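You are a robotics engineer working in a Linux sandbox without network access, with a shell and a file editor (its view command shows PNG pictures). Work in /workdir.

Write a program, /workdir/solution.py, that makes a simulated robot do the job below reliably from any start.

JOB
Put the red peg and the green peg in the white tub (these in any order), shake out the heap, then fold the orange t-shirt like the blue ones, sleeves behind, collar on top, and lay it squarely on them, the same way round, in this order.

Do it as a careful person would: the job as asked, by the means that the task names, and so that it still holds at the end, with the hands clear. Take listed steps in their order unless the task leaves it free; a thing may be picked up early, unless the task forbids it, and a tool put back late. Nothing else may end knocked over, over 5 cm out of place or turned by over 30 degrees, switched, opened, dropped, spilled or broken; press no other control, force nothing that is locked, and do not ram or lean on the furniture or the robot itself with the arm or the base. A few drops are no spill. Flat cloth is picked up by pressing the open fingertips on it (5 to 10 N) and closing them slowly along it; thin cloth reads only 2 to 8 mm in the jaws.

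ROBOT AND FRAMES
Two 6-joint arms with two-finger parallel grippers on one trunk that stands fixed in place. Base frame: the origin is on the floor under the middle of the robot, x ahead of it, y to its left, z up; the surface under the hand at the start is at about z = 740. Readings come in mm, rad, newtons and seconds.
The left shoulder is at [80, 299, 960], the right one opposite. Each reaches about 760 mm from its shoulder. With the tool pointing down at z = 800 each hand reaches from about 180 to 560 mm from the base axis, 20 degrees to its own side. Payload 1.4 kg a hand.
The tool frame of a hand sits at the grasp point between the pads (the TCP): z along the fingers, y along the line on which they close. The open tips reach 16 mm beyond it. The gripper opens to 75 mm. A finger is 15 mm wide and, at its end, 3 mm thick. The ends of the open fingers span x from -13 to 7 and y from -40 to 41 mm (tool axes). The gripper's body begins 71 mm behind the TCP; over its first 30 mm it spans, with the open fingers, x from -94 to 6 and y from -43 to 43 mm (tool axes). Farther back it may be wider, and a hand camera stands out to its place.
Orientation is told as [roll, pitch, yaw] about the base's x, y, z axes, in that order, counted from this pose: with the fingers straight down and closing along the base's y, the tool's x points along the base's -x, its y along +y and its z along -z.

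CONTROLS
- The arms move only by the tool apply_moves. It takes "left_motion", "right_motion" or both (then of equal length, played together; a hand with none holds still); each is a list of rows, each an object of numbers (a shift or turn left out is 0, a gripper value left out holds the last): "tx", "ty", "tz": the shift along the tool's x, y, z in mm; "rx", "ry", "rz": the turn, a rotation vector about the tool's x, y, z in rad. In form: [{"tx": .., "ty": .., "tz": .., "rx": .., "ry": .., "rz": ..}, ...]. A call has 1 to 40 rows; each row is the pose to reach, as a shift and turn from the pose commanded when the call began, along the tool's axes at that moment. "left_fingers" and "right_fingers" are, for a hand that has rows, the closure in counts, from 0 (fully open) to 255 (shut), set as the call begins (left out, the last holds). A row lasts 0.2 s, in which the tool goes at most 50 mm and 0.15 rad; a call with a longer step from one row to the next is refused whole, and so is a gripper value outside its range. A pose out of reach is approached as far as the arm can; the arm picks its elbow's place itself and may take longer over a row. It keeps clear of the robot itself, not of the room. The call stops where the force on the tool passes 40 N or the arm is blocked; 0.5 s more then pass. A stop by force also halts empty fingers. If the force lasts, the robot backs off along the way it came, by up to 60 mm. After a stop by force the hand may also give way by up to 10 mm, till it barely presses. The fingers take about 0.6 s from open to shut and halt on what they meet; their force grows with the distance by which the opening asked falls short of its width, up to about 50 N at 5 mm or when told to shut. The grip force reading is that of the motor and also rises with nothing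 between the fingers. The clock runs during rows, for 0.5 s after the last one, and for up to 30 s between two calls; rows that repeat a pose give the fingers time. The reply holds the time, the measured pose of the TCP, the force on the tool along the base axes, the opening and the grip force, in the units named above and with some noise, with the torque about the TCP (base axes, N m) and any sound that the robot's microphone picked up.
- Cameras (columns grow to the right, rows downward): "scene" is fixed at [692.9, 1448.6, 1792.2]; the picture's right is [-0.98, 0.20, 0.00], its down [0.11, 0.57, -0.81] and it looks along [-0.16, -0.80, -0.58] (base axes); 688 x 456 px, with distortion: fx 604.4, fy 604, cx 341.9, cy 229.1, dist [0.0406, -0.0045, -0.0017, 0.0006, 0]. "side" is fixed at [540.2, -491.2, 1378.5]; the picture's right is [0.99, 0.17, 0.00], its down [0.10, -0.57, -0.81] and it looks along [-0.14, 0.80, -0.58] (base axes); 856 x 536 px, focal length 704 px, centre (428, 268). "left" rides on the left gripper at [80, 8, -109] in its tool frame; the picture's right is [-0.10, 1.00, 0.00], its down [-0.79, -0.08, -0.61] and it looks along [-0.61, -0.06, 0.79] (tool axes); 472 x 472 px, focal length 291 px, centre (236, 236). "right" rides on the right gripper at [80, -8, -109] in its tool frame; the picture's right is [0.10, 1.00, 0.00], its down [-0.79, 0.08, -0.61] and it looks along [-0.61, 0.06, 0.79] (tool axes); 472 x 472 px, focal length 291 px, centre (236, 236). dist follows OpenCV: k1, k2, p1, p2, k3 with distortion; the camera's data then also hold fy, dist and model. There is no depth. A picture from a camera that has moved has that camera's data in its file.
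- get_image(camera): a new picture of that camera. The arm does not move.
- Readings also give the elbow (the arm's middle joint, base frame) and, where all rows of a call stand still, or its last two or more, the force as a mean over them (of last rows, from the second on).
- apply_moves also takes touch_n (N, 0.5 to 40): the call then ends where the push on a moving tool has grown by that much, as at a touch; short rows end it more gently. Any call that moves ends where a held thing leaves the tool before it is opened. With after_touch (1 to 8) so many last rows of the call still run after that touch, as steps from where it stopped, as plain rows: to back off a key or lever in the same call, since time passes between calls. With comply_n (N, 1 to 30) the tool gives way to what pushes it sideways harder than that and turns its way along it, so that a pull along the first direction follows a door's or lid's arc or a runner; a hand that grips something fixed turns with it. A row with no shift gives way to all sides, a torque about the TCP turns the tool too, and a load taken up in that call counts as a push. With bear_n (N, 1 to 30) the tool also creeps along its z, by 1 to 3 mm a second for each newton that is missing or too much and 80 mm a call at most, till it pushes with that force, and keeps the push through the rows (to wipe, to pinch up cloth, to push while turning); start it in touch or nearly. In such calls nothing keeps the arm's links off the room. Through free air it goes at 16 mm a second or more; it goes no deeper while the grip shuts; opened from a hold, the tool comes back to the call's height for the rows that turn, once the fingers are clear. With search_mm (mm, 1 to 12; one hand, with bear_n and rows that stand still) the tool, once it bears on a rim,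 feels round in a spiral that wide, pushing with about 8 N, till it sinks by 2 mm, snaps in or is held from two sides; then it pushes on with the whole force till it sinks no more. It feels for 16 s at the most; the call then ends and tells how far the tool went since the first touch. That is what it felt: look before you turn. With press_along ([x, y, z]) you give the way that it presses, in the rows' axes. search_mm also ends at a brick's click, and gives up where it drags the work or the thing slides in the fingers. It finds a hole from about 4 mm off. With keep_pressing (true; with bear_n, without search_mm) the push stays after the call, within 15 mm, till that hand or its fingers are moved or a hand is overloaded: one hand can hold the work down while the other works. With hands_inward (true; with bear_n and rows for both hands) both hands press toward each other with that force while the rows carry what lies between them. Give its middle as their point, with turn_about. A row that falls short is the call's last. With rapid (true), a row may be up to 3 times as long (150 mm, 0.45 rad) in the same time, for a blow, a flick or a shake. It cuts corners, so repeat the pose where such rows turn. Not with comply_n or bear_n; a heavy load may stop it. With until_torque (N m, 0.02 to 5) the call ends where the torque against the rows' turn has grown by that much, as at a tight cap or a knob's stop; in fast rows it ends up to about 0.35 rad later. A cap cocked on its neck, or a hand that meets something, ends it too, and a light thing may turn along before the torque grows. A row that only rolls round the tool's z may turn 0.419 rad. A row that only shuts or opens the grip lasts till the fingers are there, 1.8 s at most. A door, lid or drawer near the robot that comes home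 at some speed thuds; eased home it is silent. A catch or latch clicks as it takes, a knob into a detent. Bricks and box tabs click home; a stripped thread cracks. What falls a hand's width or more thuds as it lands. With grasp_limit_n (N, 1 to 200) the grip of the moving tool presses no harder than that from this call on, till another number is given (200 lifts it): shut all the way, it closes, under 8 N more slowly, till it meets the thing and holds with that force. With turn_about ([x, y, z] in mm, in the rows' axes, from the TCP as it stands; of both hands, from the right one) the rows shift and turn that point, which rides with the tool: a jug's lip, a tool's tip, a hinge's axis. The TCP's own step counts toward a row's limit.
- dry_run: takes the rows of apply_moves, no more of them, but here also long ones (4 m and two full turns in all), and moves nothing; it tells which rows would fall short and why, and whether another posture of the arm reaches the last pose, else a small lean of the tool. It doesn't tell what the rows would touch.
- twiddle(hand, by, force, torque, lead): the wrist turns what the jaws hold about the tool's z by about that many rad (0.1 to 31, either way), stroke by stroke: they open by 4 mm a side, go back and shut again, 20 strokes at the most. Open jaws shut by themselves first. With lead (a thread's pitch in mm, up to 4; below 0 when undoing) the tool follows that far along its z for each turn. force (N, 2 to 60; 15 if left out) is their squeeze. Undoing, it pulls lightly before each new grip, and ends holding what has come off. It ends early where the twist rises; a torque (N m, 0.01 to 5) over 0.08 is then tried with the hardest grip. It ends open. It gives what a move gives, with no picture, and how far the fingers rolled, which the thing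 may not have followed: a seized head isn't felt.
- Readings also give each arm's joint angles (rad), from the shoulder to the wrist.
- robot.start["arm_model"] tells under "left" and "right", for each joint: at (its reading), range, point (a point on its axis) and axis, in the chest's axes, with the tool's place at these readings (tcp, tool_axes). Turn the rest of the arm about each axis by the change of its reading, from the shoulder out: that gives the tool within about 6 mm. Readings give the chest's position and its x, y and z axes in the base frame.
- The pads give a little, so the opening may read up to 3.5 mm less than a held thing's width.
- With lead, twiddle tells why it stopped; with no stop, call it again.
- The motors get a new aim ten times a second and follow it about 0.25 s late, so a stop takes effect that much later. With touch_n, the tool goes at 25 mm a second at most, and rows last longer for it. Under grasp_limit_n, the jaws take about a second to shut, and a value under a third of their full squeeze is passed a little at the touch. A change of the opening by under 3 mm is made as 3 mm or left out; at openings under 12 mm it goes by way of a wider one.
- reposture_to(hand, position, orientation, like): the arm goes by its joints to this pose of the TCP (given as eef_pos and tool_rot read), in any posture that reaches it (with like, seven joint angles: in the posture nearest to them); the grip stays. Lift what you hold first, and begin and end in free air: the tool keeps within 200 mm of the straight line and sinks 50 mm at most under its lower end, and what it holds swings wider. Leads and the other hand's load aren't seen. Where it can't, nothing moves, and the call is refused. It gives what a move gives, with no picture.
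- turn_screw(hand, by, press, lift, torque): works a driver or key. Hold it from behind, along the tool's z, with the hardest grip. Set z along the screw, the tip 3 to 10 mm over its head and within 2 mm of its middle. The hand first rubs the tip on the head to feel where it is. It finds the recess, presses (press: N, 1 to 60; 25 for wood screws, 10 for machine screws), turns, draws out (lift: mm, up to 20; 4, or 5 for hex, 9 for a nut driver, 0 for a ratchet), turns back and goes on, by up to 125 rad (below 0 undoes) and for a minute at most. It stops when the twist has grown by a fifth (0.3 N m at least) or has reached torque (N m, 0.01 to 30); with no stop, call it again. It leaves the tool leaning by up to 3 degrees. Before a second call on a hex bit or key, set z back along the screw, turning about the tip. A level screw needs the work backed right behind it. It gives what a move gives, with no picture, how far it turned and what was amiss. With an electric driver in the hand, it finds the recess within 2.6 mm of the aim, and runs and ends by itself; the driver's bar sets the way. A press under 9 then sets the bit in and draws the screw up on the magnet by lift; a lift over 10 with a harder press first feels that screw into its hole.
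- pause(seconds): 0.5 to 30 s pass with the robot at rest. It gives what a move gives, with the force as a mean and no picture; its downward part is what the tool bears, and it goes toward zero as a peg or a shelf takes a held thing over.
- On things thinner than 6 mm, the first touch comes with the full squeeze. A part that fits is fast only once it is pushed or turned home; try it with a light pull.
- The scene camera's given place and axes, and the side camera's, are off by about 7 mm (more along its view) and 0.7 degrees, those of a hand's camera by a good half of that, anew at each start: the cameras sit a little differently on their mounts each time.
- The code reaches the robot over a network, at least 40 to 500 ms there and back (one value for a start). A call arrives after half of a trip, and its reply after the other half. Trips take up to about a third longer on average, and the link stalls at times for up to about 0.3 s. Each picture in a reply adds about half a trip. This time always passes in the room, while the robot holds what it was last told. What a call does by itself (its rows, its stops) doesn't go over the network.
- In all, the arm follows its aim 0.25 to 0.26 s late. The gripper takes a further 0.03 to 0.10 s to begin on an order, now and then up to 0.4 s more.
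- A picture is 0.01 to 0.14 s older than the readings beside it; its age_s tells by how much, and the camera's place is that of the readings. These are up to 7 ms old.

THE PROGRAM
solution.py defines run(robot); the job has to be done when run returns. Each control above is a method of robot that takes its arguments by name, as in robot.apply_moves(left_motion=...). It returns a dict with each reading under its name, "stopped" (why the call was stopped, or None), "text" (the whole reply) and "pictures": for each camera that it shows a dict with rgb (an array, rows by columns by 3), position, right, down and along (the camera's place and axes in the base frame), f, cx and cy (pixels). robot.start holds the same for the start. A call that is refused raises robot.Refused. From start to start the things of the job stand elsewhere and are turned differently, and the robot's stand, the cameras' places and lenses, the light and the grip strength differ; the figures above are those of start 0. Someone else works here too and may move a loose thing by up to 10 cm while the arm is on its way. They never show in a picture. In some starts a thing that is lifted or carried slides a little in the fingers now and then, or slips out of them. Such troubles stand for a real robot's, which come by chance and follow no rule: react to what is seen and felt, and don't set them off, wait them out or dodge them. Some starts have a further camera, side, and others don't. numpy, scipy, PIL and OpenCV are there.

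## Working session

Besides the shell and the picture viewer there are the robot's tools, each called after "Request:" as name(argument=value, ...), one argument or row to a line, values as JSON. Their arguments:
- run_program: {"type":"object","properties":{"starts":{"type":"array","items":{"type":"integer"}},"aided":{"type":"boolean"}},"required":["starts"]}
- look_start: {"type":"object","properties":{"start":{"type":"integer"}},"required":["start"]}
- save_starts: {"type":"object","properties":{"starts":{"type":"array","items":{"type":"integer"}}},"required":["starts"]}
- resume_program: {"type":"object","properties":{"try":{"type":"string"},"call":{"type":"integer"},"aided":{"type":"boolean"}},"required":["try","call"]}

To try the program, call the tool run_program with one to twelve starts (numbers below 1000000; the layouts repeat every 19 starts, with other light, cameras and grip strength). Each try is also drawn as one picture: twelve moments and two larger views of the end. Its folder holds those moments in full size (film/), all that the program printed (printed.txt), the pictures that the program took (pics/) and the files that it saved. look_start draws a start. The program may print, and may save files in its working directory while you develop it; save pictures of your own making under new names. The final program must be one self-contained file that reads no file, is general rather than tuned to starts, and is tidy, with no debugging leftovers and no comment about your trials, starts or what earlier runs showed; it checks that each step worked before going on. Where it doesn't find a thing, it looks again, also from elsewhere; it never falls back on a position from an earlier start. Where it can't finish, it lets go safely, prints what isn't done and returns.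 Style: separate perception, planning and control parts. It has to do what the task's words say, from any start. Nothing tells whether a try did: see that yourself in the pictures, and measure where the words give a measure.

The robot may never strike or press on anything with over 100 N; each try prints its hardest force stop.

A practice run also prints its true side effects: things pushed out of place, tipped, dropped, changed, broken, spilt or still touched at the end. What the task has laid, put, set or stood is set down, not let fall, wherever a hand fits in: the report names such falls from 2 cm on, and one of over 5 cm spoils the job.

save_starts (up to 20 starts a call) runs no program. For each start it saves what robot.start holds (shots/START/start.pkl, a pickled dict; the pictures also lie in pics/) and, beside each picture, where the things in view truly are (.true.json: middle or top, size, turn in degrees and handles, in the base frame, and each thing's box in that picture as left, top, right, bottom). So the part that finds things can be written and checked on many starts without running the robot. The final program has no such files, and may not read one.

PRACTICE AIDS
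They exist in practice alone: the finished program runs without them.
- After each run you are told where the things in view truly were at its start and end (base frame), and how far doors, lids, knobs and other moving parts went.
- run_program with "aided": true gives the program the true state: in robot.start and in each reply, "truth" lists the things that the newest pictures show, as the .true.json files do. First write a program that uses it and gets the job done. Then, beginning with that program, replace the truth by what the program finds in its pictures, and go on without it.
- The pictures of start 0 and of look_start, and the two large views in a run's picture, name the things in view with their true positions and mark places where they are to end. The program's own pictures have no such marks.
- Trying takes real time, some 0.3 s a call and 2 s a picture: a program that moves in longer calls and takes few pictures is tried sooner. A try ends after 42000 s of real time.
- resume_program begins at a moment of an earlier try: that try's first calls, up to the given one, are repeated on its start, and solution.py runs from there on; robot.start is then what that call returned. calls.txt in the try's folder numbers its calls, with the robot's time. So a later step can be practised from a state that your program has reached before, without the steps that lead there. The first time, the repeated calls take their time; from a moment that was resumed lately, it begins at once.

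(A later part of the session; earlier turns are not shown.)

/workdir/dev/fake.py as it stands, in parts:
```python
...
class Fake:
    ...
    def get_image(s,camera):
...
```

View /workdir/runs/058_start207/film.png

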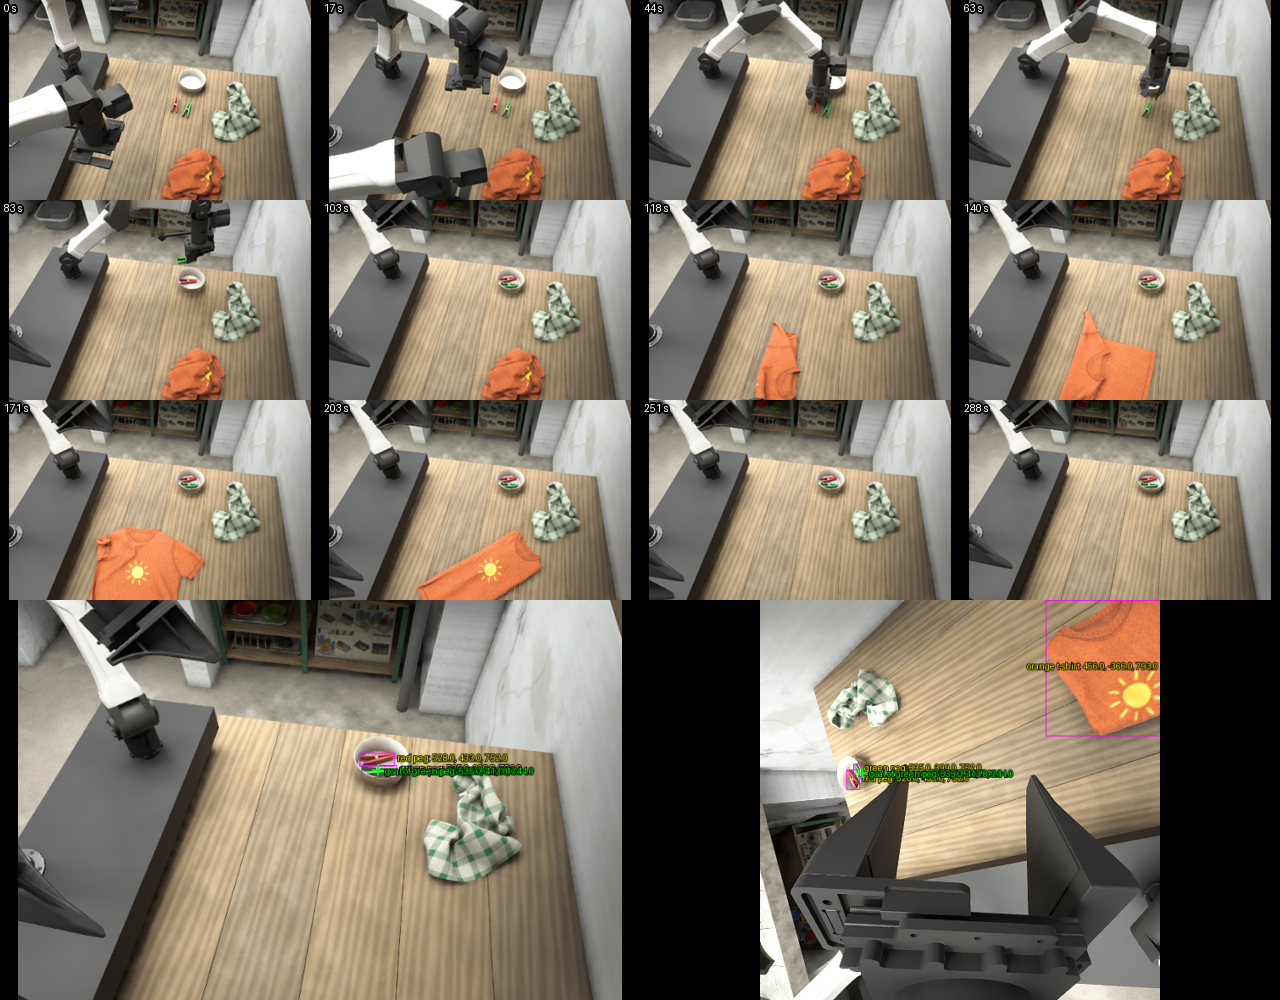

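```bash
cd /workdir && cp solution.py dev/solution_058.py && rm -rf dev/src_v12 && cp -r src dev/src_v12 && cat > solution.py <<'E'
def run(robot):
    print(robot.start.get("text"))
    for c in ("left","side","scene"):
        try:
            r=robot.get_image(camera=c)
        except Exception as e:
            print(c,e)
    print(r["text"])
E
cat src/r_rig.py
```

```text
# ---------------------------------------------------------------- control: the robot
CALL_ROWS = 40
JOINT_STIFFNESS = vec(80e3, 80e3, 80e3, 10e3, 10e3, 10e3)
JOINT_STICKING = vec(0.0035, 0.009, 0.008, 0.006, 0.007, 0.006)
JOINT_BIAS = vec(0.0, 0.004, -0.002, 0.0, 0.0, 0.0)


class Rig:
    """Plays paths and takes pictures, keeping track of what each arm was last told."""

    def __init__(self, robot):
        self.robot = robot
        self.reading = robot.start
        self.models = {hand: ArmModel(hand) for hand in HANDS}
        self.lead = {hand: np.zeros(6) for hand in HANDS}
        self.aim, self.told, self.things, self.unsure = {}, {}, {}, set()
        self.lose_track(HANDS)

    def joints(self, hand):
        return np.delete(self.reading[f"{hand}_joint angles"], 2)

    def tip(self, hand):
        return self.models[hand].pose(self.joints(hand))[0]

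    def aimed_tip(self, hand):
        return self.models[hand].pose(self.aim[hand])[0]

    def jaw(self, hand):
        return heading_of(self.models[hand].pose(self.aim[hand])[1][:, 1])

    def width(self, hand):
        return self.reading[f"{hand}_width"]

    def force(self, hand):
        return vec(*self.reading[f"{hand}_force"])

    def path(self):
        return Path(self.models, self.aim)

    def reaches(self, hand, goal):
        return any(len(postures(self.models[hand], goal, flip, self.things.values())[0]) for flip in (0, np.pi))

    def try_plan(self, goals, holding=False):
        return plan(self.models, self.aim, goals, holding, tuple(self.things.values()))

    def plan(self, goals, holding=False):
        steps, _ = self.try_plan(goals, holding)
        if steps is None:
            raise Trouble("a place is out of reach")
        return steps

    def orders(self, hand, path, first):
        """The joint angles to ask for in one call: ahead of the path by what friction and its forces take."""
        rows, lead = path.rows[hand], self.lead[hand]
        orders = [self.told[hand]]
        for index in range(first + 1, min(first + 1 + CALL_ROWS, len(rows))):
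            lead[:] = np.clip(lead + 2 * (rows[index] - rows[index - 1]), -JOINT_STICKING, JOINT_STICKING)
            give = self.models[hand].slopes(rows[index]) @ path.force(hand, index) / JOINT_STIFFNESS
            order = np.clip(rows[index] + lead + JOINT_BIAS + give, JOINT_LOW + 0.018, JOINT_HIGH - 0.018)
            excess = max(row_load(hand, np.array([orders[-1], order])) / 3, 1)
            orders.append(orders[-1] + (order - orders[-1]) / excess)
        return np.array(orders)

    def send(self, orders, openings, options):
        """Makes one call. Returns the row that fell a little short and so ended it, if any did."""
        call = {f"{hand}_fingers": round(255 * (1 - min(mm / FULL_OPENING, 1))) for hand, mm in openings.items()}
        for hand, q in orders.items():
            tcp, axes = forward(hand, q)
            steps = np.c_[(tcp[1:] - tcp[0]) @ axes[0], rotvec_of(axes[0].T @ axes[1:])]
            call[f"{hand}_motion"] = [dict(zip(("tx", "ty", "tz", "rx", "ry", "rz"), row)) for row in steps.tolist()]
            if row_load(hand, q) > 1:
                call["rapid"] = True
        try:
            self.reading = self.robot.apply_moves(**call, **options)
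        except self.robot.Refused as refusal:
            raise Trouble(f"a move was refused: {refusal}") from refusal
        shortfalls = re.findall(r"\(row (\d+):.*?short by ([\d.]+) mm", self.reading["text"])
        if self.reading["stopped"] or any(float(mm) > 30 for _, mm in shortfalls):
            self.lose_track(orders)
            raise Trouble(self.reading["stopped"] or "a move fell short")
        return min((int(row) for row, _ in shortfalls), default=None)

    def play(self, path, openings=None, **options):
        """Plays a path, setting the openings (mm) as it begins."""
        openings = openings or {}
        hands = [hand for hand, rows in path.rows.items() if hand in openings or np.ptp(rows, axis=0).max() > 1e-6]
        done = 0
        while hands and done < len(path.rows["left"]) - 1:
            orders = {hand: self.orders(hand, path, done) for hand in hands}
            short_row = self.send(orders, openings, options)
            done += short_row or len(orders[hands[0]]) - 1
            for hand in hands:
                self.aim[hand], self.told[hand] = path.rows[hand][done], orders[hand][-1]
            self.check_arrival(hands, 110)
            if short_row:
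                self.lose_track(hands)

    def check_arrival(self, hands, within):
        if any(np.linalg.norm(self.tip(hand) - self.aimed_tip(hand)) > within for hand in hands):
            self.lose_track(hands)
            raise Trouble("a hand did not get to its place")

    def lose_track(self, hands):
        for hand in hands:
            self.aim[hand] = self.told[hand] = self.joints(hand)
        self.unsure.update(hands)

    def settle(self, hands=HANDS):
        """In free air, gives an arm its aim anew as an absolute pose where a stop has left it in doubt."""
        for hand in sorted(self.unsure.intersection(hands)):
            tcp, axes = forward(hand, self.told[hand])
            angles = Rotation.from_matrix(axes @ TOOL_DOWN).as_euler("xyz")
            try:
                self.reading = self.robot.reposture_to(hand=hand, position=tcp.tolist(), orientation=angles.tolist(),
                                                       like=np.insert(self.told[hand], 2, 0).tolist())
            except self.robot.Refused:
                self.lose_track([hand])
            else:
                self.unsure.discard(hand)
                self.check_arrival([hand], 0 if self.reading["stopped"] else 30)

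    def travel(self, steps, openings=None, rest=1):
        """Goes to the postures and rests there for some rows, so that a picture agrees with the readings."""
        self.play(self.path().travel(steps).wait(rest), openings)
        self.settle(steps)

    def moved(self, hand, q, shift):
        """A posture like q, with the fingertips shifted."""
        tip, axes = self.models[hand].pose(q)
        exact = self.models[hand].joints(tip + shift, axes)
        return exact[None] if joint_room(exact) > 0.02 else self.path().bent(hand, q[None], tip + shift)

    def shifted(self, shifts):
        return {hand: self.moved(hand, self.aim[hand], shift) for hand, shift in shifts.items()}

    def backed_off(self, steps, height):
        """The first of the postures, raised: along leaning fingers, or in another way where that leaves no room."""
        def room(choice):
            both = {**self.aim, **{hand: q[0] for hand, q in zip(steps, choice)}}
            gaps = [room_gap(hand, both[hand]) for hand in steps] + [true_gap(self.models, both["left"], both["right"])]
            return np.minimum(gaps, 3).sum()

        choices = []
        for hand, q in steps.items():
            back = UP - self.models[hand].pose(q[0])[1][:, 2]
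            ways = back / max(back[2], 1), UP, vec(0.25, 0, 1), vec(-0.25, 0, 1), vec(0, 0.3 * SIDE[hand], 1)
            choices.append([self.moved(hand, q[0], way * height) for way in ways])
        return dict(zip(steps, max(itertools.product(*choices), key=room)))

    def grip(self, openings, rows=1, newtons=0.0, **options):
        self.play(self.path().press(openings, newtons, rows), openings, **options)

    def look(self, camera):
        picture = self.robot.get_image(camera=camera)["pictures"][camera]
        if camera not in HANDS:
            view = View(camera, picture)
        else:
            view = self.models[camera].view(picture, self.joints(camera))
            if self.models[camera].hidden is not None:
                view.hidden = self.models[camera].hidden_at(self.width(camera))
        for hand in HANDS:
            if hand != camera:
                view.hide(*hull_spheres(hand, self.joints(hand) + self.models[hand].offsets))
        return view
```

Request:
resume_program(
  try="058_start207",
  call=47,
  aided=true,
)

```text
start 207: the program ran to its end; ended at 79 s after 3 calls; force stops 1, the hardest at 40 N; side effects: red peg is still touched; green peg is still touched; picture: runs/059_start207/film.png
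truly, at the start (base frame, mm): red peg middle [485.0, 289.0, 748.0], turned -94.0 degrees; peg tub top [541.0, 414.0, 744.0], turned -93.0 degrees; green peg middle [537.0, 273.0, 748.0], turned -102.0 degrees; orange t-shirt middle [588.0, -9.0, 767.0], its own corners (two of the hem, then the upper outer ends) [[572.0, 22.0, 745.0], [567.0, -5.0, 741.0], [499.0, -69.0, 741.0], [684.0, 14.0, 742.0]], the middle of its top edge [600.0, -54.0, 743.0], 22% lying open; white tub middle [541.0, 414.0, 763.0], turned -93.0 degrees; folded blue t-shirt middle [460.0, -374.0, 771.0], turned -90.0 degrees; folded blue t-shirt middle [470.0, -382.0, 750.0], turned -92.0 degrees
truly, at the end (base frame, mm): red peg middle [528.0, 423.0, 752.0], turned -168.0 degrees; peg tub top [537.0, 415.0, 744.0], turned -92.0 degrees; green peg middle [535.0, 403.0, 768.0], turned -168.0 degrees; orange t-shirt middle [588.0, -9.0, 767.0], its own corners (two of the hem, then the upper outer ends) [[572.0, 22.0, 745.0], [567.0, -5.0, 741.0], [499.0, -69.0, 741.0], [684.0, 14.0, 742.0]], the middle of its top edge [600.0, -54.0, 743.0], 22% lying open; white tub middle [537.0, 415.0, 763.0], turned -92.0 degrees; checked towel middle [737.0, 301.0, 765.0], its own corners [[777.0, 392.0, 741.0], [727.0, 292.0, 741.0], [696.0, 199.0, 741.0], [822.0, 328.0, 741.0]], 23% lying open
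clock: 76.9
left_eef_pos: [541.2, 410.6, 779.2]
left_tool_rot: [0.038, -0.096, 0.145]
left_force: [5.4, 0.7, 1.0]
left_wrist_torque: [0.05, 0.02, 0.03]
left_width: 18.3
left_finger_force: 16.5
left_joint angles: [-0.209, 1.185, 0.0, 0.771, 1.087, 1.602, -0.065]
left_elbow: [319.0, 355.1, 1059.1]
right_eef_pos: [294.9, -194.2, 1216.6]
right_tool_rot: [-0.635, 0.459, 2.426]
right_force: [0.0, -0.3, -0.1]
right_wrist_torque: [0.03, 0.03, 0.02]
right_width: 75.0
right_finger_force: 0.0
right_joint angles: [0.789, -0.445, 0.0, 1.487, 1.393, 1.892, -1.909]
right_elbow: [-6.1, -366.0, 1197.8]
left joints allow a turn about the tool's z of: [1.92, -2.094]
chest position: [0.0, 0.2, 960.0]
chest axes: [[1.0, 0.0, 0.0], [0.0, 1.0, 0.0], [0.0, 0.0, 1.0]]
stops so far: 1, the hardest at 40 N
stopped in row 7 (left hand): the force on the tool passed its limit at 40 N (the readings are from after the stop); the commanded pose is now the measured one
taken
```

```bash
cd /workdir && cp dev/solution_058.py solution.py && ls runs/059_start207/pics && python3 - <<'E'
import cv2,glob,numpy as np
fs=sorted(glob.glob('runs/059_start207/pics/*.png'));print(fs)
L=[f for f in fs if 'left' in f][-1];S=[f for f in fs if 'side' in f][-1]
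a=cv2.resize(cv2.imread(L),(700,700));s=cv2.imread(S)[130:330,420:620];s=cv2.resize(s,(700,700),interpolation=cv2.INTER_CUBIC)
cv2.imwrite('view/b.png',np.hstack([a,s]))
E
```

```text
060_left.json
060_left.png
061_side.json
061_side.png
062_scene.json
062_scene.png
['runs/059_start207/pics/060_left.png', 'runs/059_start207/pics/061_side.png', 'runs/059_start207/pics/062_scene.png']
```

View /workdir/view/b.png

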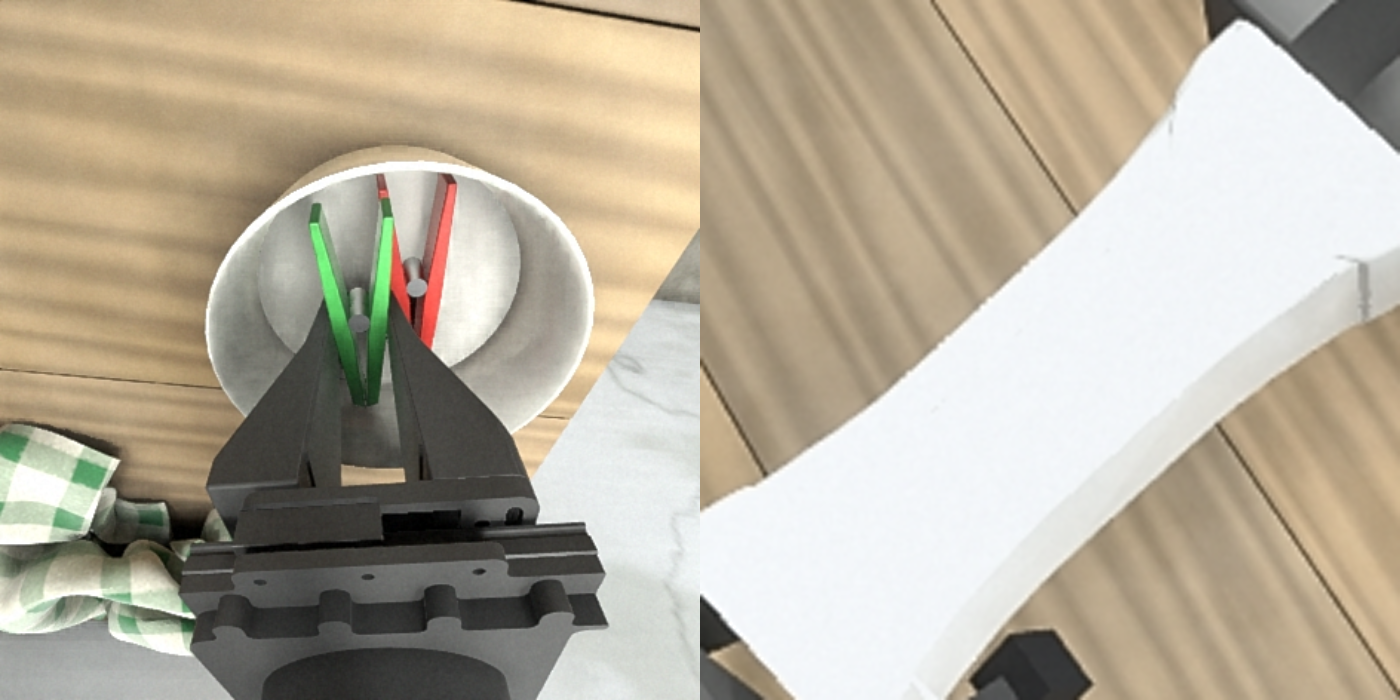

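View /workdir/view/a.png

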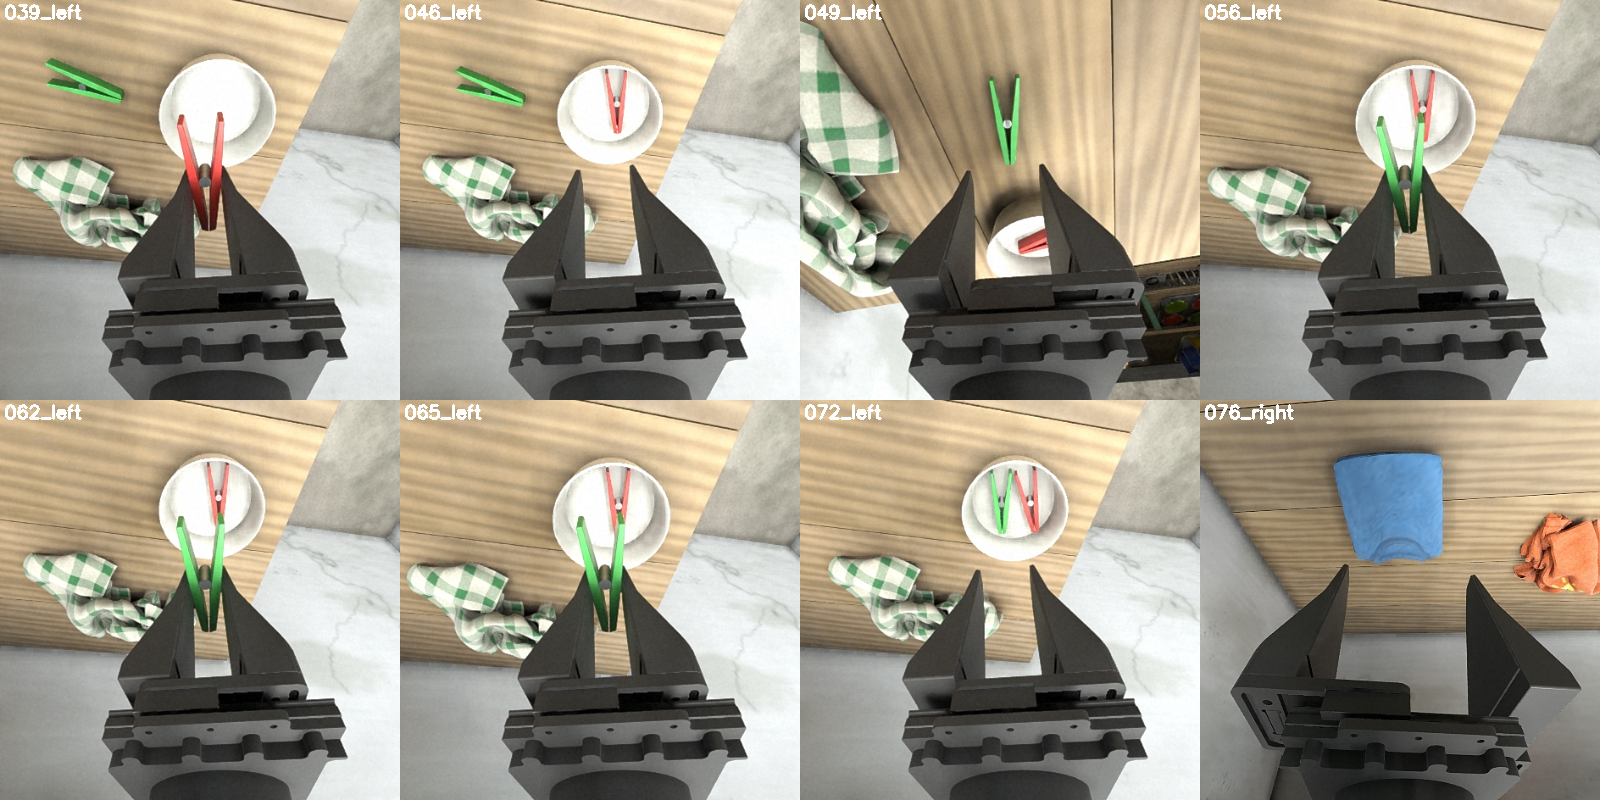

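```bash
cd /workdir && cmp solution.py runs/058_start207/solution.py && echo "identical to the tested file"; python3 -m pyflakes solution.py 2>&1 | head; grep -n "^import\|^from" solution.py; grep -n -i "print(\|open(\|imwrite\|imread\|pickle\|truth\|debug\|todo\|trial\|np.load\|np.save" solution.py; awk 'length>120' solution.py | wc -l
python3 - <<'E'
import numpy as np
pile={194:(464,-374,-13),201:(492,-432,16),202:(482,-401,-6),203:(482,-403,18),204:(475,-344,0),205:(462,-321,-15),206:(464,-368,-6),207:(460,-374,0),208:(460,-350,-21),209:(511,-384,27),210:(498,-395,-24),211:(463,-398,29)}
end={194:((460,-370),(560,-404)),201:((481,-422),(596,-394)),202:((475,-394),(586,-403)),203:((482,-408),(589,-357)),204:((482,-340),(592,-335)),205:((466,-330),(574,-355)),206:((465,-375),(571,-396)),207:((456,-366),(564,-348)),208:((461,-351),(572,-386)),209:((510,-390),(618,-342)),210:((497,-381),(609,-430)),211:((461,-401),(562,-340))}
for n,(x,y,h) in pile.items():
    h=np.radians(h);R=np.array([[np.cos(h),np.sin(h)],[-np.sin(h),np.cos(h)]])
    m=R@(np.array(end[n][0])-(x,y));c=R@(np.array(end[n][1])-(x,y))
    print(n,'middle off pile',m.round(),'collar along/side',c.round())
E
```

```text
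identical to the tested file
python3.13: No module named pyflakes
7:import collections
8:import contextlib
9:import functools
10:import itertools
11:import re
13:import cv2
14:import numpy as np
15:from scipy import ndimage, optimize
16:from scipy.spatial.transform import Rotation
1679:                print(f"Setback with the pegs: {mishap}.")
1903:                print(f"Setback with the t-shirt: {mishap}.")
2071:        print(f"The folded t-shirt is off in its {max(flaws, key=flaws.get)}.")
2089:            print(f"Not done: {'; '.join(name for name, _ in steps[index:])} ({trouble}).")
2091:    print("Done.")
0
194 middle off pile [-5.  3.] collar along/side [100.  -8.]
201 middle off pile [-8. 13.] collar along/side [110.   8.]
202 middle off pile [-8.  6.] collar along/side [104.   9.]
203 middle off pile [-2. -5.] collar along/side [116.  11.]
204 middle off pile [7. 4.] collar along/side [117.   9.]
205 middle off pile [ 6. -8.] collar along/side [117.  -4.]
206 middle off pile [ 2. -7.] collar along/side [109. -17.]
207 middle off pile [-4.  8.] collar along/side [104.  26.]
208 middle off pile [ 1. -1.] collar along/side [117.   7.]
209 middle off pile [-4. -5.] collar along/side [114. -11.]
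210 middle off pile [-7. 12.] collar along/side [116.  13.]
211 middle off pile [-3. -2.] collar along/side [115.   3.]
```

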